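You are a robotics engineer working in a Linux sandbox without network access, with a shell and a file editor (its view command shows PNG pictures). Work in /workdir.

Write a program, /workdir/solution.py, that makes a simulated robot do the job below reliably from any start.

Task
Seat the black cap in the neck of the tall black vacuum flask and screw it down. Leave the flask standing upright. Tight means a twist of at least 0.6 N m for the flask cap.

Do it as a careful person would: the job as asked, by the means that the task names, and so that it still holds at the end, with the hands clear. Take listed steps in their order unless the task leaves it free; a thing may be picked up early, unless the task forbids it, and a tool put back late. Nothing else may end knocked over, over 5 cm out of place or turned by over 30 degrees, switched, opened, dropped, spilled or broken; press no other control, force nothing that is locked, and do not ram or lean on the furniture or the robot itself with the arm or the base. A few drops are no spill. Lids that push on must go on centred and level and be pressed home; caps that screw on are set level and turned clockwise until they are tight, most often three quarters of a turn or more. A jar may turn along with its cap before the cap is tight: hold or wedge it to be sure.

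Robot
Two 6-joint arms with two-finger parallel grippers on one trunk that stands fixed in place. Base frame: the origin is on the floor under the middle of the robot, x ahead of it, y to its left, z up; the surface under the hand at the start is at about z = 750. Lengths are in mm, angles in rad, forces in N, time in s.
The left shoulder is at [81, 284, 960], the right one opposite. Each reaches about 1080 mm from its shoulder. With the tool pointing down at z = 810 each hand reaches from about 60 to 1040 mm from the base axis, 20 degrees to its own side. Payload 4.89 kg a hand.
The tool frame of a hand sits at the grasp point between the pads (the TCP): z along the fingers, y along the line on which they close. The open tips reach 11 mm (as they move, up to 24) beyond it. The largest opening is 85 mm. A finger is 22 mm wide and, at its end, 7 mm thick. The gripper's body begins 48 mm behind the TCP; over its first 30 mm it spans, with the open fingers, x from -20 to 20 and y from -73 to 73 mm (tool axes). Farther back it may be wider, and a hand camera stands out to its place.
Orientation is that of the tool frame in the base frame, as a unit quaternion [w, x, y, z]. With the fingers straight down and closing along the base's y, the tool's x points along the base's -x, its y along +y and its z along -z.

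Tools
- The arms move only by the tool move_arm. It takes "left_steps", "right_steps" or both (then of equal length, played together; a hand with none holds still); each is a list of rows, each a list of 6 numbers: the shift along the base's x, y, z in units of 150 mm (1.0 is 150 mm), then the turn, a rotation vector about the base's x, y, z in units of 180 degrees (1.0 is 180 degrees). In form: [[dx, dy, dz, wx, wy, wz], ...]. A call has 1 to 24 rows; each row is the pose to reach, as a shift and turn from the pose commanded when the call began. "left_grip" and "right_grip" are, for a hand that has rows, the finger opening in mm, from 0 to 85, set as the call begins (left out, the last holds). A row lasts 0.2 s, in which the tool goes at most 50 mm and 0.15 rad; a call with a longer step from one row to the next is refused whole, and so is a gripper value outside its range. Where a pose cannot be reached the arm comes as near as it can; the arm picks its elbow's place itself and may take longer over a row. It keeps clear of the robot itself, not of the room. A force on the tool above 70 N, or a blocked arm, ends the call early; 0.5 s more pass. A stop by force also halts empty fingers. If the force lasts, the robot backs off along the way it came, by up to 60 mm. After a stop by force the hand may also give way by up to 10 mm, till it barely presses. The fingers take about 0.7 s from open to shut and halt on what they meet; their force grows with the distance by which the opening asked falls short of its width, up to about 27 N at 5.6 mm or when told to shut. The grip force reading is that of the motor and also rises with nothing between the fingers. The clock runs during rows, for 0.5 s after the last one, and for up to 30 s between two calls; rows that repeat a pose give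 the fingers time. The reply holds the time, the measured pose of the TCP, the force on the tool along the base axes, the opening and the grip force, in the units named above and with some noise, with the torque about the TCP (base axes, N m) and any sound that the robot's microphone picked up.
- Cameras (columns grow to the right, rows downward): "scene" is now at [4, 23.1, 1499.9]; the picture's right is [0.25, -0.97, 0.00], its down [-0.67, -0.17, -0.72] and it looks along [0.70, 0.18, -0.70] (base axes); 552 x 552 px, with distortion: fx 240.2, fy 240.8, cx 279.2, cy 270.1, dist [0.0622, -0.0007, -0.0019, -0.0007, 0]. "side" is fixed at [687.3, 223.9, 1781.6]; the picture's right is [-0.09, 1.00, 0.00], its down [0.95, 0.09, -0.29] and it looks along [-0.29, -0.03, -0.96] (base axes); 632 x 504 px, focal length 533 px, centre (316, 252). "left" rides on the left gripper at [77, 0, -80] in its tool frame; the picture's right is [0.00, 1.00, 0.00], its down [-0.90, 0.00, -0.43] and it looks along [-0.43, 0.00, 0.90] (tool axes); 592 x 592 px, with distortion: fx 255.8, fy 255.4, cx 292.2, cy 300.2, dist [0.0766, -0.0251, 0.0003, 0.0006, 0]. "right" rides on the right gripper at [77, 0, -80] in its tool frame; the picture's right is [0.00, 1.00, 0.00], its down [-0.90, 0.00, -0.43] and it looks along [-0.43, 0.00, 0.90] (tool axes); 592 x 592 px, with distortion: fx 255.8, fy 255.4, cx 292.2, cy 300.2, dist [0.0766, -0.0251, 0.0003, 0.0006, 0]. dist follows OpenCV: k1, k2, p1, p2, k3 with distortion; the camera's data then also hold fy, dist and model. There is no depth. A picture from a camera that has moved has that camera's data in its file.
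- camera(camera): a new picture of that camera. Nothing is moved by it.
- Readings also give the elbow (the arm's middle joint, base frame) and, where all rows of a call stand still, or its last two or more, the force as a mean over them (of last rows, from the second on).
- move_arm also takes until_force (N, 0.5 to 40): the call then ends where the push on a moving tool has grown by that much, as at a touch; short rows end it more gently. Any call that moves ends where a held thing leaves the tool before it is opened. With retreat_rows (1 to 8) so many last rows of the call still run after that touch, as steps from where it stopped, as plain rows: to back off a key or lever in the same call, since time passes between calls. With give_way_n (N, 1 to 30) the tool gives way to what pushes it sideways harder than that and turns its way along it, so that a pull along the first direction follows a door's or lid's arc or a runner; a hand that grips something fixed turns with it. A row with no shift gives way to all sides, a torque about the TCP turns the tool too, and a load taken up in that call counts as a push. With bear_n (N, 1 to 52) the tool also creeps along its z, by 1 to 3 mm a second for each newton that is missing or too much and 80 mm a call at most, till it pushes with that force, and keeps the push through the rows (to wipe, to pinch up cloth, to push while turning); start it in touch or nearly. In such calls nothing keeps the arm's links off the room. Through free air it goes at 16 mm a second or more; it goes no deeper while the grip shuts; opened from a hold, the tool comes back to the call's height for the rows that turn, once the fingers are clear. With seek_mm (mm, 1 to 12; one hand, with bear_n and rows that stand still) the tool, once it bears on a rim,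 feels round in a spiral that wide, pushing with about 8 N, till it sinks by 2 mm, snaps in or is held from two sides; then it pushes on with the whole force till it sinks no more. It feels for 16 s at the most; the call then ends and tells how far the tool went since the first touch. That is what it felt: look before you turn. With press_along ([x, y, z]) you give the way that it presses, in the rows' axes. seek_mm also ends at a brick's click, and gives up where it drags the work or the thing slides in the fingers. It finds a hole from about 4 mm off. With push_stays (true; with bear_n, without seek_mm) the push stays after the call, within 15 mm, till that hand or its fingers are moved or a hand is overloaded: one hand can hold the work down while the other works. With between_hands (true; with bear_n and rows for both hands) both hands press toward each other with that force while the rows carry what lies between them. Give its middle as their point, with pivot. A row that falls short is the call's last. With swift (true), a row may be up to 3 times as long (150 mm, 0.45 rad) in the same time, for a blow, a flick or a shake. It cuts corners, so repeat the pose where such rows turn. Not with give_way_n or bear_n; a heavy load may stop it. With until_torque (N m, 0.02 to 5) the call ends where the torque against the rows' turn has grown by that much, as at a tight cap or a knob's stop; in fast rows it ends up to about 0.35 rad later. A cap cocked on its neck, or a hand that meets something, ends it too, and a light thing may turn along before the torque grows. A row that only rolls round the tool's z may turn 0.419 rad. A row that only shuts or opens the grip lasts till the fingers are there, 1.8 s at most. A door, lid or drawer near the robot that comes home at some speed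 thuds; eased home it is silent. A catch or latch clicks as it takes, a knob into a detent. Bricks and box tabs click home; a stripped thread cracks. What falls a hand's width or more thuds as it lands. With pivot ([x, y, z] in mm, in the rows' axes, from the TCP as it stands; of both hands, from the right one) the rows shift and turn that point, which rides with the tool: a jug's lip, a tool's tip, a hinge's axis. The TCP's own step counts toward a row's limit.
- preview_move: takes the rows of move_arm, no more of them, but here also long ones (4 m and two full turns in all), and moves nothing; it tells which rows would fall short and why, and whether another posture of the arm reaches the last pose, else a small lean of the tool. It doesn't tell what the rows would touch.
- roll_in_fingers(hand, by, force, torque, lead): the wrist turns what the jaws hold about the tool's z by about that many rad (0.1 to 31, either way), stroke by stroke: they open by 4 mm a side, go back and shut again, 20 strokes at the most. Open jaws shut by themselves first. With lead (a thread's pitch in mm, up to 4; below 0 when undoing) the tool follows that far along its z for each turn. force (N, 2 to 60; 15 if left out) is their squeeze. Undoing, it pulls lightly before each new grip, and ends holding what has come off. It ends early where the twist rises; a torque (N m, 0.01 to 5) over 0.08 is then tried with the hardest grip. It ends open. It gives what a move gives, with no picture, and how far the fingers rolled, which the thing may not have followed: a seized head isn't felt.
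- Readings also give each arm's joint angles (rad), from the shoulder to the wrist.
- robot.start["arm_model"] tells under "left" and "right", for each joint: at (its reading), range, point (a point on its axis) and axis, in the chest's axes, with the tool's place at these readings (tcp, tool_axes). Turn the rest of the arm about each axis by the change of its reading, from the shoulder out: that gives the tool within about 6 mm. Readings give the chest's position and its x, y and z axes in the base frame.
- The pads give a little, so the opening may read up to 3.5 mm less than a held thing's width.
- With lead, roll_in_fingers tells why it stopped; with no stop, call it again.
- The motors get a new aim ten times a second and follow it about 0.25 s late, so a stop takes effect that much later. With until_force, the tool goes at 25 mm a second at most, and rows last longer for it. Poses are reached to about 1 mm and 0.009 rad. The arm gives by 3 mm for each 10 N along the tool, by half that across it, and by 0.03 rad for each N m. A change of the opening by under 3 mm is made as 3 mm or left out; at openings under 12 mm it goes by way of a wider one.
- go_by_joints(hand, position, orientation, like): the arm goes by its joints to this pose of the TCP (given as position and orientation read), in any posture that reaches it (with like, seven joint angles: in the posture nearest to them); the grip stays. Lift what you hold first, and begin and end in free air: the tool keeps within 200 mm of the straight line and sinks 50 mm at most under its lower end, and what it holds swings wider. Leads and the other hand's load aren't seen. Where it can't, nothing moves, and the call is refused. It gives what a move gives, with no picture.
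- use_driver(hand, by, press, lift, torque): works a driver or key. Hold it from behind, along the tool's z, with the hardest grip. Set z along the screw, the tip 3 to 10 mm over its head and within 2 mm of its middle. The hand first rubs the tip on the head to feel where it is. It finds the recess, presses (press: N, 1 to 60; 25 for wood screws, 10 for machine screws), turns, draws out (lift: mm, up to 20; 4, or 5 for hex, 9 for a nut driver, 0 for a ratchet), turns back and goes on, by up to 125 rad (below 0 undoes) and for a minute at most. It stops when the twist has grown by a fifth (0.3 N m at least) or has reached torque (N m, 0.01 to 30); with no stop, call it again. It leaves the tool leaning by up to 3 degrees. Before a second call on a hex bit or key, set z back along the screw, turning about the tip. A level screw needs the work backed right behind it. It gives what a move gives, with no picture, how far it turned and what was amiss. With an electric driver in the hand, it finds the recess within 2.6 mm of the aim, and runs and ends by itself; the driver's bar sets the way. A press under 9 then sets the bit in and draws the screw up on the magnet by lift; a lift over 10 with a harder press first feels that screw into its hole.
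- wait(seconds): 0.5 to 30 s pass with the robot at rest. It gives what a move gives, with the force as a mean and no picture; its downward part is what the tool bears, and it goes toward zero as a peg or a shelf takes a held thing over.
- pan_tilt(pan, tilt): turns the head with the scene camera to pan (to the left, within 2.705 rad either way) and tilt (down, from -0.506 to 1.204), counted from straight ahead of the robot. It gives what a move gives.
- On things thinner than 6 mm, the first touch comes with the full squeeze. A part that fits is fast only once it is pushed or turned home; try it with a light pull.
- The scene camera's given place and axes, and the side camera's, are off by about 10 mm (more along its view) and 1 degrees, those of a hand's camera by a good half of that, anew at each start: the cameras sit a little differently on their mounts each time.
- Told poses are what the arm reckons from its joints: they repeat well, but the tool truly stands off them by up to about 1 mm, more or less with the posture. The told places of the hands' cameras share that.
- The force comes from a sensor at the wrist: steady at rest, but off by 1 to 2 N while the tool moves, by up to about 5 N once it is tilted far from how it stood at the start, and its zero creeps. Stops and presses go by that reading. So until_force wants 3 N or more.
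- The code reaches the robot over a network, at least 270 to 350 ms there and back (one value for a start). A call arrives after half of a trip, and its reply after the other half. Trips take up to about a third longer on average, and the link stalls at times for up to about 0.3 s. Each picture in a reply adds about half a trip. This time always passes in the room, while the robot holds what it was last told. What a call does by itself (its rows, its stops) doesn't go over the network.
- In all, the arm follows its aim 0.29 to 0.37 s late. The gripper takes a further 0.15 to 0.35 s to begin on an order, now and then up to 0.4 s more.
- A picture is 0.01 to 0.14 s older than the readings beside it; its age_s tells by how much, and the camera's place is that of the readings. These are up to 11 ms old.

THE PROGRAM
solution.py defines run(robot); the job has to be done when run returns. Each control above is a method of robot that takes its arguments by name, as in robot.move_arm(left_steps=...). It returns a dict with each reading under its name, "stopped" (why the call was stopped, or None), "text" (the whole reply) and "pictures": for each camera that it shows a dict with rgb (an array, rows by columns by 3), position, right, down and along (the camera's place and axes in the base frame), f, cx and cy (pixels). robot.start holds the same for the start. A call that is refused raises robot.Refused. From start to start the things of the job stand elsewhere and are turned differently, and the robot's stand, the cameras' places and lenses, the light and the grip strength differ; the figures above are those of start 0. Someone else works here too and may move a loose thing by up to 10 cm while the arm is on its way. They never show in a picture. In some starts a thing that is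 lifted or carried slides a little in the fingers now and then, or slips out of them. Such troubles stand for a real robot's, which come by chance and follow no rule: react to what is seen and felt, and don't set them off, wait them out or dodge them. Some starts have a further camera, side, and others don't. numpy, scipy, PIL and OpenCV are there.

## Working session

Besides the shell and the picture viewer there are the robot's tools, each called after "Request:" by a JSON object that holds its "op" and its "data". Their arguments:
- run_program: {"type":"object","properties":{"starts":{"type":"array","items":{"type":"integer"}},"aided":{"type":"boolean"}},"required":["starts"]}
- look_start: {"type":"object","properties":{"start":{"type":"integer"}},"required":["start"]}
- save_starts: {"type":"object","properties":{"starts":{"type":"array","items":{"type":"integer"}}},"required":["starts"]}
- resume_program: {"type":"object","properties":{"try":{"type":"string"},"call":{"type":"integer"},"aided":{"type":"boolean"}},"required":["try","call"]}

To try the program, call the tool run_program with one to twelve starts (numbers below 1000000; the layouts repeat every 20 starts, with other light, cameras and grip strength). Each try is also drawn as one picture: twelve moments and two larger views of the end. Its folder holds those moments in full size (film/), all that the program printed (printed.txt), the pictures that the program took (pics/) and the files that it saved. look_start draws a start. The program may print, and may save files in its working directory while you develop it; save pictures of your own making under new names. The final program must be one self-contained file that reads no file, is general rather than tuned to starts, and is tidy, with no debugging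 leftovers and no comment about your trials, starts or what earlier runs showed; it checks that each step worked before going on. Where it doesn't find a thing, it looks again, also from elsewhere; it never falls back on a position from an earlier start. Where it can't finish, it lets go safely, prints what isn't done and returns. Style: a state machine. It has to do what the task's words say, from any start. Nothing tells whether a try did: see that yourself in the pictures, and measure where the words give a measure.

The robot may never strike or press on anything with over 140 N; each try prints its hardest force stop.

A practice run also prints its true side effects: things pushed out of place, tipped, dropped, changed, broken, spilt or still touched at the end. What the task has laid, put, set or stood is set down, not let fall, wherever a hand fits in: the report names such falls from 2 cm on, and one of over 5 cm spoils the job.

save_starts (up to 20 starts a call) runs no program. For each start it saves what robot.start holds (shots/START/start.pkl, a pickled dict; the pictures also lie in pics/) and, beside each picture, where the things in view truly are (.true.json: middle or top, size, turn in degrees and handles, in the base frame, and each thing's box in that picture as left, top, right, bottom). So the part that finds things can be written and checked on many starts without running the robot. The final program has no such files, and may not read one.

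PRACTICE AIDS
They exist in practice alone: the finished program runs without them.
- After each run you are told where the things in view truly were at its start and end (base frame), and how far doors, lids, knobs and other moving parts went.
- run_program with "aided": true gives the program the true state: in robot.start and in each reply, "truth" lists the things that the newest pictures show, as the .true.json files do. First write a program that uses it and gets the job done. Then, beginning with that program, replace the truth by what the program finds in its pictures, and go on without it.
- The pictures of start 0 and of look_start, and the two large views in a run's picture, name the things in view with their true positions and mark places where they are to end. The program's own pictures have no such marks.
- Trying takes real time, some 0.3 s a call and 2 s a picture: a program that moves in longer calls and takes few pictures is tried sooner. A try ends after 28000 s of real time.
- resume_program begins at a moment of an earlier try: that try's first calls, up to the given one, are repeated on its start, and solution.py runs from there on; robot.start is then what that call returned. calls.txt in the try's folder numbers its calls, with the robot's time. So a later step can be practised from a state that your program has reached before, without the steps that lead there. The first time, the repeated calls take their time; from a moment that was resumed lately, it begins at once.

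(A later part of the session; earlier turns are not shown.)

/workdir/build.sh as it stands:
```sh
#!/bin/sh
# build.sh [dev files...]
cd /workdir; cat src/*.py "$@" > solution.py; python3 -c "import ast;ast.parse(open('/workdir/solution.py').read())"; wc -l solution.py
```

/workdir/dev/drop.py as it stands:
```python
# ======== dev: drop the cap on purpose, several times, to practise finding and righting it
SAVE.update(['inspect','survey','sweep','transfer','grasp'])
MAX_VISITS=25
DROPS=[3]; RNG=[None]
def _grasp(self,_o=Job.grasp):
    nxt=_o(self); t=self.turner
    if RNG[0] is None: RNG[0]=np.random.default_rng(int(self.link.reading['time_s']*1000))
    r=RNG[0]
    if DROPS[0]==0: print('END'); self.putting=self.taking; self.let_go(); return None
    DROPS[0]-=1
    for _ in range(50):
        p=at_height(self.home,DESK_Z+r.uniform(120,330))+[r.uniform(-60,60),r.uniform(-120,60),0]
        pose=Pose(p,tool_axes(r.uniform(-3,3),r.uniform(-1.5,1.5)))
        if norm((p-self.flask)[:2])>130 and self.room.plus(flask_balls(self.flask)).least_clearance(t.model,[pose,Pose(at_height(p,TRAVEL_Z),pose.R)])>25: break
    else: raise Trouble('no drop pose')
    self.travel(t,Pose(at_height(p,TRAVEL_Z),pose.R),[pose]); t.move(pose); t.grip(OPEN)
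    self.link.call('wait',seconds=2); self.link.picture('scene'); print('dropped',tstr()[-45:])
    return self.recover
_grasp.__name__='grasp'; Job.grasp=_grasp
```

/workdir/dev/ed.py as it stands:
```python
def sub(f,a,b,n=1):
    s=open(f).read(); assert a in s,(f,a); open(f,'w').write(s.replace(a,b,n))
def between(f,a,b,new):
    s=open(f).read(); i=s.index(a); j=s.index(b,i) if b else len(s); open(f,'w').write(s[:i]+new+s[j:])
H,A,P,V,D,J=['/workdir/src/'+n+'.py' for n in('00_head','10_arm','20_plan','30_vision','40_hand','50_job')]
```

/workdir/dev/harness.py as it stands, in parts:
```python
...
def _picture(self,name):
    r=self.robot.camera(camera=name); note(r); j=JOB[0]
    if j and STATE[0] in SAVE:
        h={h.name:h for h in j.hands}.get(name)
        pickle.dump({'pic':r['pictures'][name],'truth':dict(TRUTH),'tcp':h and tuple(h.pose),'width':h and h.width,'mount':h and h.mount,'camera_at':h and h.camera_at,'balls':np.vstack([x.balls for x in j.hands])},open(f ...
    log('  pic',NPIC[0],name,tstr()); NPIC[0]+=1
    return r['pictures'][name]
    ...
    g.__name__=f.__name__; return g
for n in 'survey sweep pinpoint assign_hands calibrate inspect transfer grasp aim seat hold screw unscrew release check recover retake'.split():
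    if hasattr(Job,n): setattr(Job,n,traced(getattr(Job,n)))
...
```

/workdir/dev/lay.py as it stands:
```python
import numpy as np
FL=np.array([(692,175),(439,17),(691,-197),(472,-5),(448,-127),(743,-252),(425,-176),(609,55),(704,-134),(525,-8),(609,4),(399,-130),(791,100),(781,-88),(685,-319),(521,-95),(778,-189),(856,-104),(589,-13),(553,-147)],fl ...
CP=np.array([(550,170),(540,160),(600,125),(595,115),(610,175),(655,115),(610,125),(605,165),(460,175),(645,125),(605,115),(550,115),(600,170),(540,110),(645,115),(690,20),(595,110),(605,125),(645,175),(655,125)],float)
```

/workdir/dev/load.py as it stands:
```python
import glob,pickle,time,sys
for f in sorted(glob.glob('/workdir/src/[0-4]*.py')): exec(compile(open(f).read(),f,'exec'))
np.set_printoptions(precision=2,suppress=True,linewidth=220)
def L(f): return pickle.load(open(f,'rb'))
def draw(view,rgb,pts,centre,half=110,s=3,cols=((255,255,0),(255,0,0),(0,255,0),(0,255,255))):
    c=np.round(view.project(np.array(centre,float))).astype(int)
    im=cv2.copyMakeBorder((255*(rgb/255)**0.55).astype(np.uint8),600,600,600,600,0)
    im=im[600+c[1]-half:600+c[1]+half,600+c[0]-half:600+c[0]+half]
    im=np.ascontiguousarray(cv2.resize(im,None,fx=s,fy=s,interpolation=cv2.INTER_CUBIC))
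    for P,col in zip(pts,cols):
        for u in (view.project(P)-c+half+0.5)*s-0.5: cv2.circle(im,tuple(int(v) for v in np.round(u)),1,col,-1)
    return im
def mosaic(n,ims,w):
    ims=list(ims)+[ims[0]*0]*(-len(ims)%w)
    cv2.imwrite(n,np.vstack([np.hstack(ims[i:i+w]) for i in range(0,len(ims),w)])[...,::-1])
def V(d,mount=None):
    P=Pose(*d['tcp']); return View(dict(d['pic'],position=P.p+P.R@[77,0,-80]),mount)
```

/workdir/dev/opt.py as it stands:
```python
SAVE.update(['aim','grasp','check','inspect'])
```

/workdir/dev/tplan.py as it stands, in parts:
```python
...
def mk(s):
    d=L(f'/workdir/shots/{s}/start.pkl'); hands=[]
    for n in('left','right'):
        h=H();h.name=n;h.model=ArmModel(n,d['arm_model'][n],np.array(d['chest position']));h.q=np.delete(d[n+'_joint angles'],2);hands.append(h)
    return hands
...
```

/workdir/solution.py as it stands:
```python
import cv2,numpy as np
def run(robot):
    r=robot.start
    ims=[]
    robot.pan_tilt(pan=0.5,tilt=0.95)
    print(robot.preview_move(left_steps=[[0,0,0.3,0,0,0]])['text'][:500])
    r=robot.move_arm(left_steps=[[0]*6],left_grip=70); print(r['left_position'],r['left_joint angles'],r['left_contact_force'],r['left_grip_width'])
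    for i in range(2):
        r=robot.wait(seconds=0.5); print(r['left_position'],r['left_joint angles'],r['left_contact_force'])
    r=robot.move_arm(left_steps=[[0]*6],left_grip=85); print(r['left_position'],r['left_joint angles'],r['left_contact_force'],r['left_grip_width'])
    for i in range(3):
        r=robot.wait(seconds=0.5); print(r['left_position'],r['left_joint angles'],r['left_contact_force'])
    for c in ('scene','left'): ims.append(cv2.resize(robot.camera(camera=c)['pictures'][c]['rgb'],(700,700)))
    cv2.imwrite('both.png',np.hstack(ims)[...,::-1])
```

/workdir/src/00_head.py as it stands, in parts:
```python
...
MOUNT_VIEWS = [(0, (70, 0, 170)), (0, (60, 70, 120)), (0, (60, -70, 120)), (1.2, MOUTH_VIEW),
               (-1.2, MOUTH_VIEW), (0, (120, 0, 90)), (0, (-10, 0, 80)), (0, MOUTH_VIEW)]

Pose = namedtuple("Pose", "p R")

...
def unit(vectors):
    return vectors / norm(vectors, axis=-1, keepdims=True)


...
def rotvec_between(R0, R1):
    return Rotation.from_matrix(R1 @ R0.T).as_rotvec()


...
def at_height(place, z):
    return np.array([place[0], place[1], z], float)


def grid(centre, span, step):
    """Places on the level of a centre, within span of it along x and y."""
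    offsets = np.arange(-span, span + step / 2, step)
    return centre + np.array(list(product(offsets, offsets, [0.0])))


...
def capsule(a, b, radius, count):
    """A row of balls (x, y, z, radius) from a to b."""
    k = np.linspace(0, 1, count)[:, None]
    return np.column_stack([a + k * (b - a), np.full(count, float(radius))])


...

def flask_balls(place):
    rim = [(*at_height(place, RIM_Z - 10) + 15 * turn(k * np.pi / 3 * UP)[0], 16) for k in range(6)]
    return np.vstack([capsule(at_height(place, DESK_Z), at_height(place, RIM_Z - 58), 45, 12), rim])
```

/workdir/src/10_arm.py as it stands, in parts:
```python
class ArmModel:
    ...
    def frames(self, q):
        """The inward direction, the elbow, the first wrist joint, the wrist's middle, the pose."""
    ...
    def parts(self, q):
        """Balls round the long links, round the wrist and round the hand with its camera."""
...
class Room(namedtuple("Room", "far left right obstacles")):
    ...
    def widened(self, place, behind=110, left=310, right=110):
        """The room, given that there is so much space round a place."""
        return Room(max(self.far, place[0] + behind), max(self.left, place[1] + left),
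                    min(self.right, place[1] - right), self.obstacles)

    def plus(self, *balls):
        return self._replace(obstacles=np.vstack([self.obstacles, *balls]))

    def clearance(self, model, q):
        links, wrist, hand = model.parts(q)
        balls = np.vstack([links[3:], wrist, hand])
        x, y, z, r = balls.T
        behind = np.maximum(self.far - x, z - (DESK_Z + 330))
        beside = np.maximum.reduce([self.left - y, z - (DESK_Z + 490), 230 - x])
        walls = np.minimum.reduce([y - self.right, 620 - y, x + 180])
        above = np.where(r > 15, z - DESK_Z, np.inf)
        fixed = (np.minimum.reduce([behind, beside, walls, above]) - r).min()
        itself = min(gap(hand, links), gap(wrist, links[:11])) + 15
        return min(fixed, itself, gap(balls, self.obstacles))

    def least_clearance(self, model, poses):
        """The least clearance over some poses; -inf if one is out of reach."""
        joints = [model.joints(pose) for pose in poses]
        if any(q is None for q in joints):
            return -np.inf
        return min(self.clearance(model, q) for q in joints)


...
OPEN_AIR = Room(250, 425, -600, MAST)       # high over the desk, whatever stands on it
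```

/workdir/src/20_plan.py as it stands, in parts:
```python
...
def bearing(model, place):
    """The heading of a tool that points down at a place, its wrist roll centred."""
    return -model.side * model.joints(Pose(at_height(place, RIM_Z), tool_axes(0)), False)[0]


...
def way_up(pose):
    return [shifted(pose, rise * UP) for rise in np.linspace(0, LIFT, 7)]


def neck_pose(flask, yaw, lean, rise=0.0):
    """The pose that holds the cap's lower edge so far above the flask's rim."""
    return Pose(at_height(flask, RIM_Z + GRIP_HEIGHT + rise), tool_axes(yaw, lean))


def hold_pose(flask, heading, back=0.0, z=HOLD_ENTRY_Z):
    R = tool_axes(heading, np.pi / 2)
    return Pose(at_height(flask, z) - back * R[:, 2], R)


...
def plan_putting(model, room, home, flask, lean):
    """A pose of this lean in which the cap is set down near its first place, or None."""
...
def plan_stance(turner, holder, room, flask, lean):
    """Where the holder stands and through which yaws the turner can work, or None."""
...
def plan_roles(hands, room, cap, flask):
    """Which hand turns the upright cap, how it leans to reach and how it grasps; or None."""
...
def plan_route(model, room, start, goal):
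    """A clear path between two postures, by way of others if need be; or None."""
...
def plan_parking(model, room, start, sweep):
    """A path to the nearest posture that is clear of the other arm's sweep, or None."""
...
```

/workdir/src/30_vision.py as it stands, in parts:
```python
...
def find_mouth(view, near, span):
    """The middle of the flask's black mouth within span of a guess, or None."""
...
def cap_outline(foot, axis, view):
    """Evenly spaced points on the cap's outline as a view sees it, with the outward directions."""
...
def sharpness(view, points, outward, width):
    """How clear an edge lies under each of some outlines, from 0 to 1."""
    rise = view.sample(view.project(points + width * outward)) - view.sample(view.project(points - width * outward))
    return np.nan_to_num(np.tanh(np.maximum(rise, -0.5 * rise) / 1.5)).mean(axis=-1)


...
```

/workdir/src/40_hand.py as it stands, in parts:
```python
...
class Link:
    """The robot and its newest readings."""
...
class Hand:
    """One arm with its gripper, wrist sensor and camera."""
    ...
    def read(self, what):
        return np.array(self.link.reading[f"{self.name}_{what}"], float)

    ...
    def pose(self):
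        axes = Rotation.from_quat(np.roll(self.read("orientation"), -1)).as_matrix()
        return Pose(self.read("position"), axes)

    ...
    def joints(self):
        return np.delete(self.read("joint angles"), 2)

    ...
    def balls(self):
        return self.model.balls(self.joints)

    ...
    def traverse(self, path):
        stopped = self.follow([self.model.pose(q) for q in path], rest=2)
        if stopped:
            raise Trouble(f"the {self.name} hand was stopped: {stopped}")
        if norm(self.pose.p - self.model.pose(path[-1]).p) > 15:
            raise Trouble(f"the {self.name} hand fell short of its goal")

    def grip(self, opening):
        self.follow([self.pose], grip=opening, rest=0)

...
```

View /workdir/start0/pics/000_scene.png

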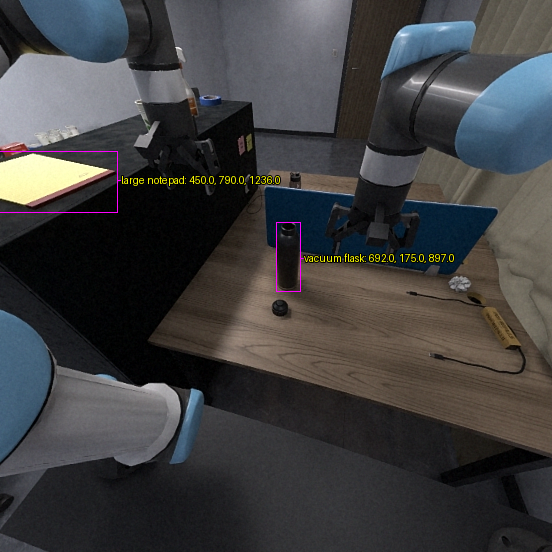

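```bash
cd /workdir && cat > dev/selfprobe.py <<'E'

import pickle
np.set_printoptions(precision=2,suppress=True,linewidth=220)
def run(robot):
    link=Link(robot); hands=[Hand(link,n) for n in('left','right')]
    h=hands[1]; m=h.model
    q0=np.array([0.487,0.5,1.9,3.6,1.9,0.2]); print(h.joints, m.pose(q0).p)
    path=plan_route(m,OPEN_AIR.plus(hands[0].balls),h.joints,q0); h.traverse(path); print(h.joints)
    def prev(qs):
        o=h.pose
        rows=[[*((p-o.p)/150).tolist(),*(rotvec_between(o.R,R)/np.pi).tolist()] for p,R in map(m.pose,qs)]
        return robot.preview_move(right_steps=rows)
    q1=np.array([0.487,0.5,2.016,3.85,2.9,.216])
    qs=[q0+(q1-q0)*k/24 for k in range(1,25)]
    r=prev(qs); print(r.keys()); print(r['text'])
    print([int(gap(m.parts(q)[2],m.parts(q)[0])) for q in qs])
E
./build.sh dev/selfprobe.py
```

```text
1288 solution.py
```

Request:
{"op": "run_program", "data": {"starts": [0]}}

```text
start 0: the program ran to its end; ended at 6 s after 4 calls; force stops 0; side effects: none; picture: runs/022_start0/film.png
truly, at the start (base frame, mm): vacuum flask middle [692.0, 175.0, 897.0], turned 32.0 degrees; large notepad middle [450.0, 790.0, 1236.0], turned 174.0 degrees
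truly, at the end (base frame, mm): vacuum flask middle [692.0, 175.0, 897.0], turned 32.0 degrees; flask cap middle [550.0, 170.0, 773.0], turned 90.0 degrees; narrow lead plug middle [765.0, -329.0, 754.0], turned 90.0 degrees; large notepad middle [450.0, 790.0, 1236.0], turned 174.0 degrees
[ 0.59 -0.    1.39  1.39  1.57  0.59] [ 668.79  -34.61 1054.09]
[0.49 0.5  1.9  3.6  1.9  0.2 ]
dict_keys(['stopped', 'text', 'right hand would fall short', 'pictures'])
right hand would fall short: row 21, 22, 23, 24 (row 21: the arm would meet the robot's body; short by 6.0 mm and 0.017 rad; no clear posture reaches the last pose from here; it does with the tool turned by [0.14, 0.122, 0.175] rad about the base axes)
[75, 73, 71, 69, 67, 64, 62, 60, 57, 53, 49, 45, 41, 36, 32, 28, 23, 18, 13, 8, 3, -1, -6, -11]
```

```bash
cd /workdir && cat > /tmp/t1.py <<'E'
import sys
sys.path.insert(0,'/workdir/dev')
from tplan import *
hs=mk(4); m=hs[1].model
q=np.array([.487,.899,2.016,4.243,2.625,.216])
l,w,h=m.parts(q)
D=cdist(h[:,:3],l[:,:3])-h[:,3:]-l[:,3]
print(D.min(axis=1).round(), D.argmin(axis=1), len(l))
for s in range(20):
    hands=mk(s); fl=at_height(FL[s],RIM_Z); cap=Cap(*CP[s])
    room=OPEN_AIR.widened(FL[s]).widened(CP[s])
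    job=plan_roles(hands,room,cap,fl); T,Hd=job.turner,job.holder
    st=plan_stance(T.model,Hd.model,room,fl,job.lean)
    out=[]
    for back in (100,50,0):
        q=Hd.model.joints(hold_pose(fl,st.heading,back)); l,w,h=Hd.model.parts(q); out.append(int(gap(h,l)))
    print(s,FL[s],T.name,np.degrees(st).round(),out,q)
E
python3 /tmp/t1.py
```

```text
[ 20.  17.  18.  24.  26.  41.  59.  78.  99.  23.  22. 130. 138. 149.  63.  83. 103.] [23 23 23 23 23 23 24 24 24 25 25 24 24 24 23 24 24] 26
0 [692. 175.] left [  34.  110.  110. -130.] [88, 91, 93] [0.6  0.96 1.43 3.96 1.57 0.  ]
1 [439.  17.] left [  26.   87.   87. -153.] [40, 49, 57] [0.75 0.65 2.27 4.49 1.87 0.  ]
2 [ 691. -197.] right [ -36.  128.  128. -112.] [89, 91, 94] [0.62 0.99 1.37 3.93 1.57 0.  ]
3 [472.  -5.] left [  22.   87.   87. -153.] [41, 50, 57] [0.68 0.65 2.25 4.48 1.87 0.  ]
4 [ 448. -127.] left [   1.   77.   77. -163.] [0, 15, 27] [0.67 0.62 2.4  4.59 2.23 0.  ]
5 [ 743. -252.] right [ -36.  123.  123. -117.] [93, 95, 95] [ 0.64  1.13  1.05  3.75  1.57 -0.  ]
6 [ 425. -176.] right [ -47.  136.  136. -104.] [75, 79, 83] [0.83 0.74 1.99 4.3  1.57 0.  ]
7 [609.  55.] left [  30.   98.   98. -142.] [77, 81, 86] [0.53 0.77 1.91 4.24 1.57 0.  ]
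8 [ 704. -134.] right [ -32.  133.  133. -107.] [88, 90, 92] [0.55 0.93 1.5  4.   1.57 0.  ]
9 [525.  -8.] left [  29.   90.   90. -150.] [66, 72, 76] [0.51 0.66 2.21 4.45 1.57 0.  ]
10 [609.   4.] left [  27.   94.   94. -146.] [74, 78, 83] [0.46 0.73 2.   4.31 1.57 0.  ]
11 [ 399. -130.] right [-46. 143. 143. -97.] [70, 74, 79] [ 0.81  0.69  2.14  4.4   1.57 -0.  ]
12 [791. 100.] left [  27.  106.  106. -134.] [90, 92, 95] [0.47 1.01 1.32 3.9  1.57 0.  ]
13 [781. -88.] right [ -26.  135.  135. -105.] [89, 91, 94] [ 0.46  0.99  1.38  3.93  1.57 -0.  ]
14 [ 685. -319.] right [ -42.  117.  117. -123.] [93, 95, 95] [0.73 1.16 1.   3.72 1.57 0.  ]
15 [521. -95.] left [   1.   83.   83. -157.] [21, 31, 39] [0.62 0.66 2.22 4.45 2.16 0.  ]
16 [ 778. -189.] right [ -32.  128.  128. -112.] [92, 94, 95] [0.56 1.1  1.12 3.79 1.57 0.  ]
17 [ 856. -104.] right [-35.  83.  93.   3.] [105, 107, 106] [ 0.38  1.12  1.09  3.77  1.34 -0.  ]
18 [589. -13.] left [  26.   92.   92. -148.] [72, 76, 80] [ 0.45  0.71  2.08  4.36  1.57 -0.  ]
19 [ 553. -147.] left [  -5.   81.   81. -159.] [21, 31, 39] [0.51 0.66 2.22 4.45 2.16 0.  ]
```

```bash
cd /workdir && ls runs/020_start104 runs/021_start104 runs/021_start104/film | head -80; head -c 1500 runs/021_start104/printed.txt
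```

```text
runs/020_start104:
calls.txt
film
film.png
printed.txt
solution.py

runs/021_start104:
both.png
calls.txt
film
film.png
pics
printed.txt
solution.py

runs/021_start104/film:
00_173s.png
01_173s.png
02_182s.png
03_182s.png
04_182s.png
05_182s.png
06_189s.png
07_189s.png
08_189s.png
09_189s.png
10_190s.png
11_190s.png
every row is in reach
[591.4, 225.6, 911.3] [0.485, 0.899, 0.0, 2.016, 4.245, 2.623, 0.206] [-2.6, -1.0, 3.5] 70.5
[591.4, 225.6, 911.3] [0.485, 0.899, 0.0, 2.016, 4.245, 2.623, 0.206] [-2.6, -1.4, 3.3]
[591.4, 225.6, 911.3] [0.485, 0.899, 0.0, 2.016, 4.245, 2.623, 0.206] [-2.6, -0.8, 3.3]
[596.7, 224.1, 910.5] [0.487, 0.899, 0.0, 1.998, 4.204, 2.642, 0.222] [12.3, -0.2, 11.6] 83.5
[598.3, 224.2, 910.2] [0.489, 0.901, 0.0, 1.99, 4.194, 2.649, 0.225] [14.9, 1.2, 12.0]
[597.0, 225.8, 913.3] [0.483, 0.888, 0.0, 2.005, 4.196, 2.635, 0.227] [5.6, 2.8, 6.0]
[598.3, 224.7, 912.1] [0.487, 0.895, 0.0, 1.995, 4.191, 2.646, 0.227] [11.5, 3.7, 10.7]
```

```bash
cd /workdir && cat > /tmp/t1.py <<'E'
import sys
sys.path.insert(0,'/workdir/dev')
from tplan import *
hs=mk(4); m=hs[1].model
q=np.array([.485,.899,2.016,4.245,2.623,.206])
l,w,h=m.parts(q)
D=cdist(h[:,:3],w[:6,:3])-h[:,3:]-w[:6,3]
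print(D.min(axis=1).round(), D.argmin(axis=1))
inward,elbow,knuckle,middle,(p,R)=m.frames(q)
print(p, 'knuckle in tool',(knuckle-p)@R,'elbow dir',unit(elbow-knuckle)@R,'inward',inward@R, m.tool, m.wrist,m.offset)
print(np.array([12.3,-.2,11.6])@R)
E
python3 /tmp/t1.py
```

```text
[ 23.  27.  32.  37.  36.  49.  65.  83. 102.  19.  19. 129. 135. 143.  62.  78.  95.] [3 2 2 1 0 0 0 0 1 1 1 0 0 0 0 0 0]
[ 591.75 -225.76  911.21] knuckle in tool [  84.29  -85.46 -125.64] elbow dir [-0.95 -0.2  -0.22] inward [ 0.1   0.49 -0.87] 242.00423999999995 99.98521999999998 133.97929999999997
[-12.77   6.52   8.96]
```

View /workdir/runs/021_start104/both.png

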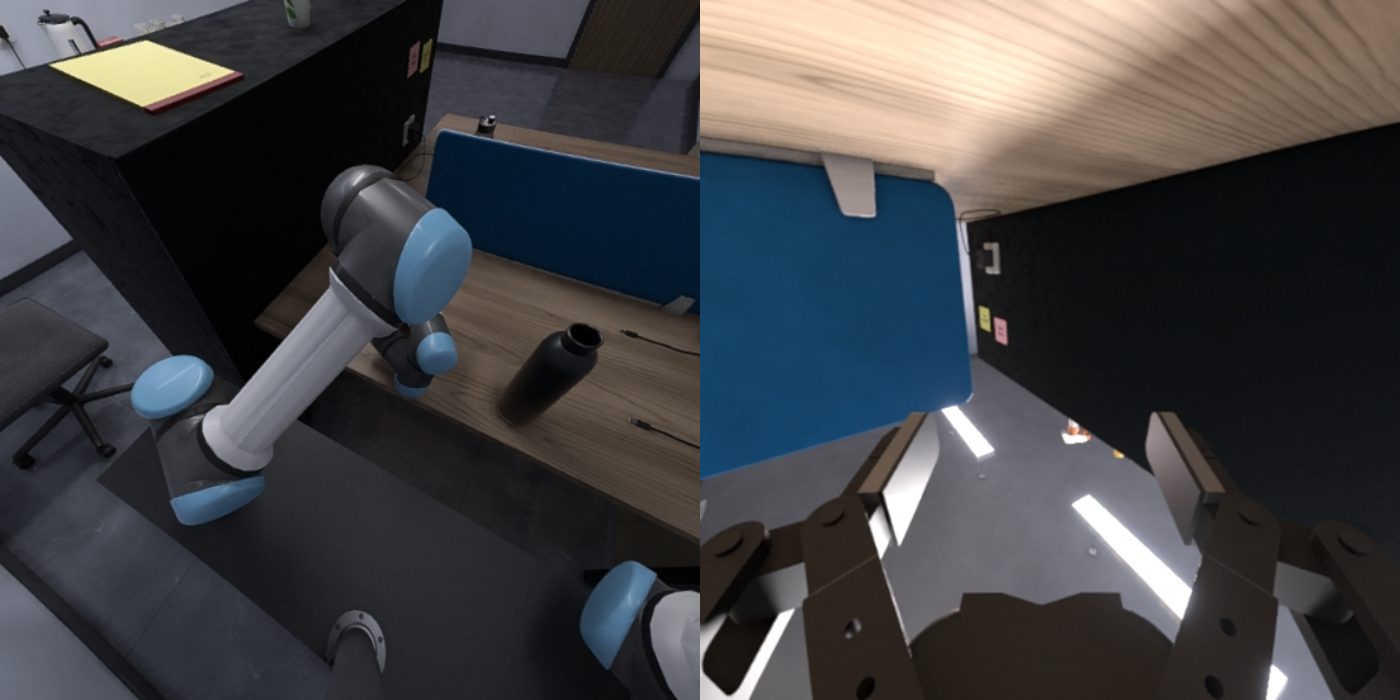

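```bash
cd /workdir && python3 - <<'E'
import sys; sys.path.insert(0,'dev')
from ed import *
sub(A,"itself = min(gap(hand, links), gap(wrist, links[:11])) + 15","itself = min(gap(hand, links) - 15, gap(wrist, links[:11]) + 15)")
E
cat > /tmp/t1.py <<'E'
import sys
sys.path.insert(0,'/workdir/dev')
from tplan import *
hands=mk(4)
for y in range(300,-401,-50):
    row=''
    for x in range(300,951,50):
        fl=at_height((x,y),RIM_Z); room=OPEN_AIR.widened((600,130)).widened(fl); c=''
        for T,Hd in (hands,hands[::-1]):
            ok=[l for l in (0,14,26,36) if plan_stance(T.model,Hd.model,room,fl,np.radians(l))] [:1]
            c+=(T.name[0].upper() if ok==[0] else T.name[0]) if ok else '.'
        row+=c+' '
    print('%5d'%y,row,flush=True)
E
(time python3 dev/tplan.py) > /tmp/o1 2>&1 & python3 /tmp/t1.py; wait; cat /tmp/o1
```

```text
  300 .. .. L. L. L. L. L. L. Lr L. L. .. .. .. 
  250 .. .. L. L. L. L. L. Lr Lr L. L. L. .. .. 
  200 .. .. L. L. L. L. LR Lr Lr Lr L. L. l. .. 
  150 .. L. L. L. L. L. LR LR Lr Lr L. l. l. .. 
  100 l. L. L. L. L. LR LR LR Lr Lr Lr l. l. .. 
   50 .. .. L. L. LR LR LR LR LR Lr lr lr l. l. 
    0 .. .. .. LR LR LR LR LR LR LR lr lr l. .. 
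  -50 .. .. .R .R LR LR LR LR LR lR lr lr lr .. 
 -100 .r .R .R .R .R LR LR LR lR lR lR lr .r .r 
 -150 .. .R .R .R .R .R LR LR lR lR lR .r .r .r 
 -200 .. .. .R .R .R .R LR lR lR lR lR .R .r .. 
 -250 .. .. .R .R .R .R .R lR lR lR .R .R .. .. 
 -300 .. .. .R .R .R .R .R .R .R .R .R .. .. .. 
 -350 .. .. .r .R .R .R .R .R .R .R .. .. .. .. 
 -400 .. .. .r .R .R .R .R .R .R .. .. .. .. .. 
0 [550. 170.] [692. 175.] l l0 fr50 [  34.  110.  110. -130.] 8 [(-180, -90), (-90, -270), (0, 0)] via24/-0.2 via11/0.4 | p | | via29/-0.1 2.9s
1 [540. 160.] [439.  17.] l l0 fr39 [  26.   87.   87. -153.] 8 [(-90, 180), (-180, -180), (0, 0)] p | | | via32/-0.2 2.1s
2 [600. 125.] [ 691. -197.] r l0 fr74 [ -36.  128.  128. -112.] 8 [(0, -270), (-270, -90), (0, 0)] via13/0.4 | p | | via26/-0.2 2.0s
3 [595. 115.] [472.  -5.] l l0 fr16 [  22.   87.   87. -153.] 8 [(-180, -90), (0, -270), (0, 0)] p | | | via34/-0.2 2.9s
4 [610. 175.] [ 448. -127.] r l0 fr21 [-43. 141. 141. -99.] 8 [(0, -270), (-270, -180), (0, 0)] | p | | via27/-0.1 1.9s
5 [655. 115.] [ 743. -252.] r l0 fr74 [ -36.  123.  123. -117.] 8 [(-270, 90), (-180, -270), (0, 0)] via11/0.5 | p | | via31/0.2 1.9s
6 [610. 125.] [ 425. -176.] r l0 fr42 [ -47.  136.  136. -104.] 8 [(0, -270), (-270, -90), (0, 0)] | p | | via29/-0.1 2.0s
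7 [605. 165.] [609.  55.] l l0 fr23 [  30.   98.   98. -142.] 8 [(-180, 90), (-180, -180), (0, 0)] | p | | via24/-0.2 2.0s
8 [460. 175.] [ 704. -134.] r l0 fr74 [ -32.  133.  133. -107.] 8 [(180, -90), (0, -270), (0, 0)] via11/0.5 | p | | via36/-0.2 1.7s
9 [645. 125.] [525.  -8.] l l0 fr16 [  29.   90.   90. -150.] 8 [(-180, 90), (-270, -90), (0, 0)] p | | | via29/-0.2 3.4s
10 [605. 115.] [609.   4.] l l0 fr16 [  27.   94.   94. -146.] 8 [(-180, 90), (-180, -180), (0, 0)] via11/0.5 | p | | via33/-0.2 3.5s
11 [550. 115.] [ 399. -130.] r l0 fr27 [-46. 143. 143. -97.] 8 [(-180, 180), (0, -270), (0, 0)] | p | | via28/-0.0 2.5s
12 [600. 170.] [791. 100.] l l0 fr40 [  27.  106.  106. -134.] 8 [(-180, -90), (-90, -270), (0, 0)] | p | | via33/-0.1 1.8s
13 [540. 110.] [781. -88.] r l0 fr74 [ -26.  135.  135. -105.] 8 [(-180, 180), (-90, -270), (0, 0)] | p | | via28/-0.0 2.3s
14 [645. 115.] [ 685. -319.] r l0 fr74 [ -42.  117.  117. -123.] 8 [(-270, 90), (-180, -270), (0, 0)] via13/0.3 | p | | via24/0.1 2.1s
15 [690.  20.] [521. -95.] r l0 fr19 [-37. 141. 141. -99.] 8 [(-90, -270), (-360, 0), (0, 0)] | p | | via35/-0.1 3.8s
16 [595. 110.] [ 778. -189.] r l0 fr74 [ -32.  128.  128. -112.] 8 [(0, -270), (-270, -90), (0, 0)] via11/0.7 | p p | | 2.2s
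17 [605. 125.] [ 856. -104.] r l26 fr43 [-35.  83.  93.   3.] 8 [(0, -270), (-270, -90), (0, 0)] | p | | via34/-0.2 5.6s
18 [645. 175.] [589. -13.] l l0 fr41 [  26.   92.   92. -148.] 8 [(-180, 90), (-180, -180), (0, 0)] | | | via37/-0.2 1.3s
19 [655. 125.] [ 553. -147.] r l14 fr28 [ -39.  135.  135. -105.] 8 [(0, -270), (-270, -180), (0, 0)] | p | | via30/-0.1 2.2s

real	0m51.517s
user	0m50.896s
sys	0m0.173s
```

```bash
cd /workdir && cat > /tmp/t1.py <<'E'
import sys
sys.path.insert(0,'/workdir/dev')
from tplan import *
hands=mk(4)
for x,y in ((400,0),(350,0),(350,50),(400,-30)):
  fl=at_height((x,y),RIM_Z); room=OPEN_AIR.widened((600,130)).widened(fl)
  for T,Hd in (hands,hands[::-1]):
    print(x,y,Hd.name,'bearing %.0f'%np.degrees(bearing(Hd.model,fl)),end=' ')
    for h in range(-170,181,10):
        hd=np.radians(h)
        poses=[hold_pose(fl,hd,b) for b in (100,50,0)]
        f=room.least_clearance(Hd.model,poses)
        if f>-10: print('%d:%d'%(h,f),end=' ')
    print('turn',[int(max(-99,room.least_clearance(T.model,[neck_pose(fl,bearing(T.model,fl)+a,0,-20)]))) for a in (-2,-1,0,1,2)])
E
python3 /tmp/t1.py
```

```text
400 0 right bearing 37 10:-9 20:6 turn [78, 78, 78, 78, 78]
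400 0 left bearing -37 -20:6 -10:-9 turn [80, 80, 80, 80, 80]
350 0 right bearing 40 20:-7 turn [79, 79, 79, 79, 79]
350 0 left bearing -40 -20:-7 turn [80, 80, 80, 80, 80]
350 50 right bearing 44 20:-3 30:12 turn [68, 68, 68, 68, 68]
350 50 left bearing -35 turn [80, 80, 80, 80, 80]
400 -30 right bearing 34 turn [80, 80, 80, 80, 80]
400 -30 left bearing -39 -20:7 -10:-8 turn [80, 80, 80, 80, 80]
```

```bash
cd /workdir && for s in 104 105 107; do echo == $s; grep -n -B3 "fell short" runs/019_start$s/log.txt | cut -c1-200 | head -24; done; head -c 600 runs/019_start105/calls.txt
```

```text
== 104
205-   353.9 move l n1 [584.5, 208.6, 779.2] w61.5 g24.3 F[-0.1, -0.3, 2.2] T[0.04, 0.15, 0.03] 
206-   357.1 move l n11 [585.0, 208.5, 1120.6] w61.5 g23.8 F[-0.8, -0.6, 0.9] T[0.06, 0.03, 0.04] 
207-   362.3 move l n24 [584.8, 186.6, 1126.4] w61.5 g24.0 F[-2.0, -1.8, 2.5] T[-0.17, 0.1, -0.05] 
208:TROUBLE the left hand fell short of its goal
209-  cpu 0.8 flask [ 448.12 -126.98 1045.  ] cap [580.79 208.23 132.39 182.03] leads [(587, 207)] off None lean 0.0 left None turned 0.0
210-STATE recover va [448.0, -127.0, 897.0] y53.0 t0 cap [588.0, 190.0, 1124.0] y-119.0 t43
211-   363.6 move l n4 [584.7, 186.8, 1126.5] w61.5 g23.6 F[-2.4, -1.7, 2.0] T[-0.12, 0.03, -0.08] 
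212:TROUBLE the left hand fell short of its goal
213-  cpu 0.0 flask [ 448.12 -126.98 1045.  ] cap [580.79 208.23 132.39 182.03] leads [(587, 207)] off None lean 0.0 left None turned 0.0
214-STATE recover va [448.0, -127.0, 897.0] y53.0 t0 cap [588.0, 190.0, 1124.0] y-119.0 t43
215-   364.8 move l n4 [584.7, 186.8, 1126.4] w61.5 g23.7 F[-2.1, -1.8, 2.1] T[-0.13, 0.06, -0.05] 
216:TROUBLE the left hand fell short of its goal
217-  cpu 0.0 flask [ 448.12 -126.98 1045.  ] cap [580.79 208.23 132.39 182.03] leads [(587, 207)] off None lean 0.0 left None turned 0.0
218-STATE recover va [448.0, -127.0, 897.0] y53.0 t0 cap [588.0, 190.0, 1124.0] y-119.0 t43
219-   366.0 move l n4 [584.7, 186.8, 1126.4] w61.5 g23.8 F[-2.2, -1.9, 1.9] T[-0.1, 0.03, -0.06] 
220:TROUBLE the left hand fell short of its goal
221-  cpu 0.0 flask [ 448.12 -126.98 1045.  ] cap [580.79 208.23 132.39 182.03] leads [(587, 207)] off None lean 0.0 left None turned 0.0
222-STATE recover va [448.0, -127.0, 897.0] y53.0 t0 cap [588.0, 190.0, 1124.0] y-119.0 t43
223-   367.3 move l n4 [584.7, 186.8, 1126.5] w61.5 g23.5 F[-1.8, -1.6, 1.7] T[-0.1, 0.05, -0.04] 
224:TROUBLE the left hand fell short of its goal
225-  cpu 0.0 flask [ 448.12 -126.98 1045.  ] cap [580.79 208.23 132.39 182.03] leads [(587, 207)] off None lean 0.0 left None turned 0.0
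226-STATE recover va [448.0, -127.0, 897.0] y53.0 t0 cap [588.0, 190.0, 1124.0] y-119.0 t43
227-   368.5 move l n4 [584.7, 186.8, 1126.4] w61.5 g23.6 F[-2.1, -1.6, 2.0] T[-0.14, 0.04, -0.07] 
228:TROUBLE the left hand fell short of its goal
== 105
== 107
462-   985.3 move l n1 [577.0, 157.6, 776.9] w61.6 g22.9 F[0.7, 0.3, 0.0] T[-0.01, 0.06, -0.02] 
463-   988.5 move l n11 [577.0, 157.5, 1120.5] w61.6 g22.2 F[0.6, 1.0, -0.8] T[-0.11, 0.03, -0.11] 
464-   993.4 move l n23 [591.6, 249.9, 1147.3] w61.6 g22.8 F[0.7, 0.5, 0.4] T[-0.13, 0.18, -0.07] 
465:TROUBLE the left hand fell short of its goal
466-  cpu 0.5 flask [ 608.5    54.53 1045.  ] cap [577.23 157.92 180.     0.  ] leads [(575, 158)] off None lean 0.24434609527920614 left None turned 0.0
467-STATE recover va [609.0, 55.0, 897.0] y20.0 t0 cap [593.0, 253.0, 1148.0] y148.0 t83
468-   994.5 move l n5 [591.6, 250.0, 1147.3] w61.6 g23.0 F[1.3, 0.5, 0.6] T[-0.15, 0.23, -0.01] 
469:TROUBLE the left hand fell short of its goal
470-  cpu 0.0 flask [ 608.5    54.53 1045.  ] cap [577.23 157.92 180.     0.  ] leads [(575, 158)] off None lean 0.24434609527920614 left None turned 0.0
471-STATE recover va [609.0, 55.0, 897.0] y20.0 t0 cap [593.0, 253.0, 1148.0] y148.0 t83
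472-   995.7 move l n5 [591.6, 250.0, 1147.3] w61.6 g22.7 F[0.9, 0.6, 0.8] T[-0.18, 0.23, -0.05] 
473:TROUBLE the left hand fell short of its goal
474-  cpu 0.0 flask [ 608.5    54.53 1045.  ] cap [577.23 157.92 180.     0.  ] leads [(575, 158)] off None lean 0.24434609527920614 left None turned 0.0
475-STATE recover va [609.0, 55.0, 897.0] y20.0 t0 cap [593.0, 253.0, 1148.0] y148.0 t83
476-   996.8 move l n5 [591.6, 250.0, 1147.3] w61.6 g22.4 F[0.8, 0.7, 0.9] T[-0.19, 0.22, -0.07] 
477:TROUBLE the left hand fell short of its goal
478-  cpu 0.0 flask [ 608.5    54.53 1045.  ] cap [577.23 157.92 180.     0.  ] leads [(575, 158)] off None lean 0.24434609527920614 left None turned 0.0
479-STATE recover va [609.0, 55.0, 897.0] y20.0 t0 cap [593.0, 253.0, 1148.0] y148.0 t83
480-   998.0 move l n5 [591.6, 250.0, 1147.3] w61.6 g22.9 F[0.9, 0.4, 0.6] T[-0.15, 0.21, -0.03] 
481:TROUBLE the left hand fell short of its goal
482-  cpu 0.0 flask [ 608.5    54.53 1045.  ] cap [577.23 157.92 180.     0.  ] leads [(575, 158)] off None lean 0.24434609527920614 left None turned 0.0
483-STATE recover va [609.0, 55.0, 897.0] y20.0 t0 cap [593.0, 253.0, 1148.0] y148.0 t83
484-   999.2 move l n5 [591.6, 250.0, 1147.3] w61.6 g22.1 F[0.7, 0.5, 0.7] T[-0.17, 0.21, -0.07] 
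485:TROUBLE the left hand fell short of its goal
1 0.2 s camera
2 0.7 s camera
3 1.1 s camera
4 1.6 s camera
5 2.0 s camera
6 2.5 s camera
7 8.1 s move_arm
8 8.4 s camera
9 10.5 s move_arm
10 10.8 s camera
11 13.1 s move_arm
12 13.3 s camera
13 15.8 s move_arm
14 16.1 s camera
15 19.7 s move_arm
16 20.0 s camera
17 25.6 s move_arm
18 25.9 s camera
19 29.8 s move_arm
20 30.1 s camera
21 32.3 s move_arm
22 32.6 s camera
23 34.6 s move_arm
24 34.9 s camera
25 39.2 s move_arm
26 43.7 s move_arm
27 44.0 s camera
28 47.8 s move_arm
29 48.0 s camera
30 51.6 s move_arm
31 51.9 s camera
32 70.6 s move_arm
33 80.3 s move_arm
34 80.5 s camera
35 84.8 s
```

```bash
cd /workdir && cat > /tmp/t1.py <<'E'
import sys
sys.path.insert(0,'/workdir/dev')
from tplan import *
for s,home,fl in ((4,(610,175),(448,-127)),(7,(605,165),(609,55))):
  m=mk(s)[0].model; fl=at_height(fl,RIM_Z); home=at_height(home,DESK_Z)
  room=OPEN_AIR.widened(fl).widened(home).plus(flask_balls(fl))
  for lean in (-35,-52,-66):
    p=plan_putting(m,room,home,fl,np.radians(lean))
    if p is None: print(s,lean,None); continue
    out=[]
    for u in way_up(p)[::3]:
        q=m.joints(u); l,w,h=m.parts(q); out.append((q.round(2),int(gap(h,l)),int(gap(h,w[:6]))))
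    print(s,lean,p.p,p.R[:,2],*out,sep='\n   ')
E
python3 /tmp/t1.py; sed -i 's/itself = min(gap(hand, links) - 15/itself = min(gap(hand, links) + 15/' src/10_arm.py;  python3 /tmp/t1.py | grep -A6 -e -66; sed -i 's/itself = min(gap(hand, links) + 15/itself = min(gap(hand, links) - 15/' src/10_arm.py
```

```text
4
   -35
   [610. 175. 776.]
   [ 0.3   0.49 -0.82]
   (array([ 0.43,  0.68,  1.87,  2.63,  2.18, -1.71]), 63, 32)
   (array([ 0.43,  0.38,  1.77,  2.24,  2.18, -1.71]), 63, 32)
   (array([ 0.43,  0.24,  1.5 ,  1.81,  2.18, -1.71]), 63, 32)
4
   -52
   [610. 175. 776.]
   [ 0.75  0.25 -0.62]
   (array([ 0.41,  0.85,  2.12,  3.72,  2.13, -2.63]), 65, 33)
   (array([ 0.41,  0.4 ,  2.14,  3.3 ,  2.13, -2.63]), 65, 33)
   (array([ 0.41,  0.1 ,  1.96,  2.81,  2.13, -2.63]), 65, 33)
4 -66 None
7
   -35
   [605. 245. 776.]
   [ 0.4   0.41 -0.82]
   (array([ 0.29,  0.64,  2.08,  3.03,  2.1 , -2.14]), 67, 33)
   (array([ 0.29,  0.27,  2.  ,  2.59,  2.1 , -2.14]), 67, 33)
   (array([ 0.29,  0.08,  1.74,  2.13,  2.1 , -2.14]), 67, 33)
7
   -52
   [605. 245. 776.]
   [ 0.71  0.34 -0.62]
   (array([ 0.3 ,  0.83,  2.19,  3.77,  2.14, -2.62]), 65, 33)
   (array([ 0.3 ,  0.35,  2.21,  3.32,  2.14, -2.62]), 65, 33)
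   (array([ 0.3 ,  0.03,  2.02,  2.81,  2.14, -2.62]), 65, 33)
7 -66 None
   -66
   [610. 175. 776.]
   [ 0.6   0.69 -0.41]
   (array([ 0.56,  0.94,  1.88,  3.16,  2.7 , -1.95]), 21, 13)
   (array([ 0.56,  0.56,  1.92,  2.81,  2.7 , -1.95]), 21, 13)
   (array([ 0.56,  0.29,  1.77,  2.39,  2.7 , -1.95]), 21, 13)
7
--
   -66
   [605. 245. 776.]
   [ 0.51  0.76 -0.41]
   (array([ 0.46,  0.9 ,  1.96,  3.17,  2.7 , -1.9 ]), 21, 13)
   (array([ 0.46,  0.51,  2.  ,  2.8 ,  2.7 , -1.9 ]), 21, 13)
   (array([ 0.46,  0.22,  1.84,  2.36,  2.7 , -1.9 ]), 21, 13)
```

Request:
{"op": "run_program", "data": {"starts": [108,109,124,135], "aided": true}}

```text
start 108: the program crashed; ended at 38 s after 36 calls; force stops 0; side effects: none; picture: runs/023_start108/film.png
truly, at the start (base frame, mm): vacuum flask middle [704.0, -134.0, 897.0], turned -126.0 degrees; flask cap middle [450.0, 170.0, 773.0], turned 90.0 degrees
truly, at the end (base frame, mm): vacuum flask middle [704.0, -134.0, 897.0], turned -126.0 degrees
Traceback (most recent call last):
  File "solution.py", line 1333, in run
    LOG[0]=open('log.txt','w'); _run(robot)
                                ~~~~^^^^^^^
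  File "solution.py", line 1290, in run
    state = state()
  File "solution.py", line 1326, in g
    try: return f(self)
                ~^^^^^^
  File "solution.py", line 1062, in sweep
    if not self.spot_parts(views, doubt=0.15):
           ~~~~~~~~~~~~~~~^^^^^^^^^^^^^^^^^^^
  File "solution.py", line 903, in spot_parts
    view.screen(flask_balls(flask, 25))
                ~~~~~~~~~~~^^^^^^^^^^^
TypeError: flask_balls() takes 1 positional argument but 2 were given

start 109: the program crashed; ended at 3 s after 6 calls; force stops 0; side effects: none; picture: runs/023_start109/film.png
truly, at the start (base frame, mm): vacuum flask middle [525.0, -8.0, 897.0], turned 62.0 degrees; large notepad middle [550.0, 740.0, 1236.0], turned 174.0 degrees
truly, at the end (base frame, mm): vacuum flask middle [525.0, -8.0, 897.0], turned 62.0 degrees; large notepad middle [550.0, 740.0, 1236.0], turned 174.0 degrees
Traceback (most recent call last):
  File "solution.py", line 1333, in run
    LOG[0]=open('log.txt','w'); _run(robot)
                                ~~~~^^^^^^^
  File "solution.py", line 1290, in run
    state = state()
  File "solution.py", line 1326, in g
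    try: return f(self)
                ~^^^^^^
  File "solution.py", line 1048, in survey
    found = self.spot_parts(self.look_around(self.hands), doubt=0.0)
  File "solution.py", line 903, in spot_parts
    view.screen(flask_balls(flask, 25))
                ~~~~~~~~~~~^^^^^^^^^^^
TypeError: flask_balls() takes 1 positional argument but 2 were given

start 124: the program crashed; ended at 3 s after 6 calls; force stops 0; side effects: none; picture: runs/023_start124/film.png
truly, at the start (base frame, mm): vacuum flask middle [448.0, -127.0, 897.0], turned 53.0 degrees
truly, at the end (base frame, mm): vacuum flask middle [448.0, -127.0, 897.0], turned 53.0 degrees
Traceback (most recent call last):
  File "solution.py", line 1333, in run
    LOG[0]=open('log.txt','w'); _run(robot)
                                ~~~~^^^^^^^
  File "solution.py", line 1290, in run
    state = state()
  File "solution.py", line 1326, in g
    try: return f(self)
                ~^^^^^^
  File "solution.py", line 1048, in survey
    found = self.spot_parts(self.look_around(self.hands), doubt=0.0)
  File "solution.py", line 903, in spot_parts
    view.screen(flask_balls(flask, 25))
                ~~~~~~~~~~~^^^^^^^^^^^
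TypeError: flask_balls() takes 1 positional argument but 2 were given

start 135: the program crashed; ended at 3 s after 6 calls; force stops 0; side effects: none; picture: runs/023_start135/film.png
truly, at the start (base frame, mm): vacuum flask middle [521.0, -95.0, 897.0], turned 61.0 degrees; large notepad middle [600.0, 640.0, 1236.0], turned 174.0 degrees
truly, at the end (base frame, mm): vacuum flask middle [521.0, -95.0, 897.0], turned 61.0 degrees; large notepad middle [600.0, 640.0, 1236.0], turned 174.0 degrees
Traceback (most recent call last):
  File "solution.py", line 1333, in run
    LOG[0]=open('log.txt','w'); _run(robot)
                                ~~~~^^^^^^^
  File "solution.py", line 1290, in run
    state = state()
  File "solution.py", line 1326, in g
    try: return f(self)
                ~^^^^^^
  File "solution.py", line 1048, in survey
    found = self.spot_parts(self.look_around(self.hands), doubt=0.0)
  File "solution.py", line 903, in spot_parts
    view.screen(flask_balls(flask, 25))
                ~~~~~~~~~~~^^^^^^^^^^^
TypeError: flask_balls() takes 1 positional argument but 2 were given
```

```bash
cd /workdir && python3 - <<'E'
import sys; sys.path.insert(0,'dev')
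from ed import *
sub(H,"def flask_balls(place):","def flask_balls(place, margin=0.0):")
sub(H,"    return np.vstack([capsule(at_height(place, DESK_Z), at_height(place, RIM_Z - 58), 45, 12), rim])",
"    body = capsule(at_height(place, DESK_Z), at_height(place, RIM_Z - 58), 45, 12)\n    return np.vstack([body, rim]) + [0, 0, 0, margin]")
sub(D,"    def grip(self, opening):",'''    def park(self, room, balls):
        """Go to the nearest posture that is well clear of some balls."""
        path = plan_parking(self.model, room, self.joints, balls)
        if not path:
            raise NoWay(f"the {self.name} hand cannot leave the way")
        self.traverse(path)

    def grip(self, opening):''')
sub(H,"Pose = namedtuple(",'CHECK_VIEWS = [(0, (130, 0, 150)), (0, (70, 60, 190))]\n\nPose = namedtuple(')
sub(H,"(0, MOUTH_VIEW)]\n\nCHECK","(0, MOUTH_VIEW)]\nCHECK")
s=open(V).read()+'''

def shows_capped_flask(view, flask):
    """Whether the cap is seen low on the neck of the flask, in place of its open mouth."""
    points, outward = cap_outline(flask - (SEAT_DEPTH + THREAD_LEAD) * UP, UP, view)
    clearness = sharpness(view, points + grid(np.zeros(3), 8, 1)[:, None], outward, 1.2).max()
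    return clearness > 0.3 and find_mouth(view, flask, 10) is None
'''
open(V,'w').write(s)
sub('dev/harness.py',"'mount':h and h.mount,","'mount':h and h.mount,'flask':j.flask,'leads':j.leads,")
sub('dev/harness.py',"recover retake'","recover retake give_up'")
sub('dev/drop.py',"self.putting=self.taking; ","")
E
cat > dev/lint.py <<'E'
import ast,builtins,sys,re
src=''.join(open(f).read() for f in sorted(__import__('glob').glob('/workdir/src/*.py'))); t=ast.parse(src)
defd=set(dir(builtins)); used={}; attrs_def=set(); attrs_use=set()
for n in ast.walk(t):
    if isinstance(n,(ast.FunctionDef,ast.ClassDef)): defd.add(n.name); attrs_def.add(n.name)
    elif isinstance(n,ast.arg): defd.add(n.arg)
    elif isinstance(n,ast.alias): defd.add((n.asname or n.name).split('.')[0])
    elif isinstance(n,ast.ExceptHandler) and n.name: defd.add(n.name)
    elif isinstance(n,ast.Name):
        if isinstance(n.ctx,ast.Store): defd.add(n.id)
        else: used[n.id]=n.lineno
    elif isinstance(n,ast.Attribute) and isinstance(n.value,ast.Name) and n.value.id in('self','job','turner','holder','hand','other','view'):
        (attrs_def if isinstance(n.ctx,ast.Store) else attrs_use).add(n.attr)
print('undefined',[k for k in used if k not in defd])
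print('attrs?',attrs_use-attrs_def)
top=[n.name for n in ast.walk(t) if isinstance(n,(ast.FunctionDef,ast.ClassDef))]+[x.id for n in t.body if isinstance(n,ast.Assign) for y in n.targets for x in ast.walk(y) if isinstance(x,ast.Name)]
print('unused',[k for k in top if len(re.findall(r'\b'+k+r'\b',src))<2])
print('long',[(i+1,len(l)) for i,l in enumerate(src.split('\n')) if len(l)>110])
E
python3 dev/lint.py; ./build.sh dev/harness.py dev/opt.py
```

```text
undefined []
attrs? {'right', 'x', 'y', 'obstacles', 'azimuth', '_replace', 'left', 'p', 'far', 'tilt'}
unused ['run']
long [(674, 112), (679, 116), (704, 112), (907, 112), (950, 116), (993, 111), (1131, 118), (1238, 111)]
1351 solution.py
```

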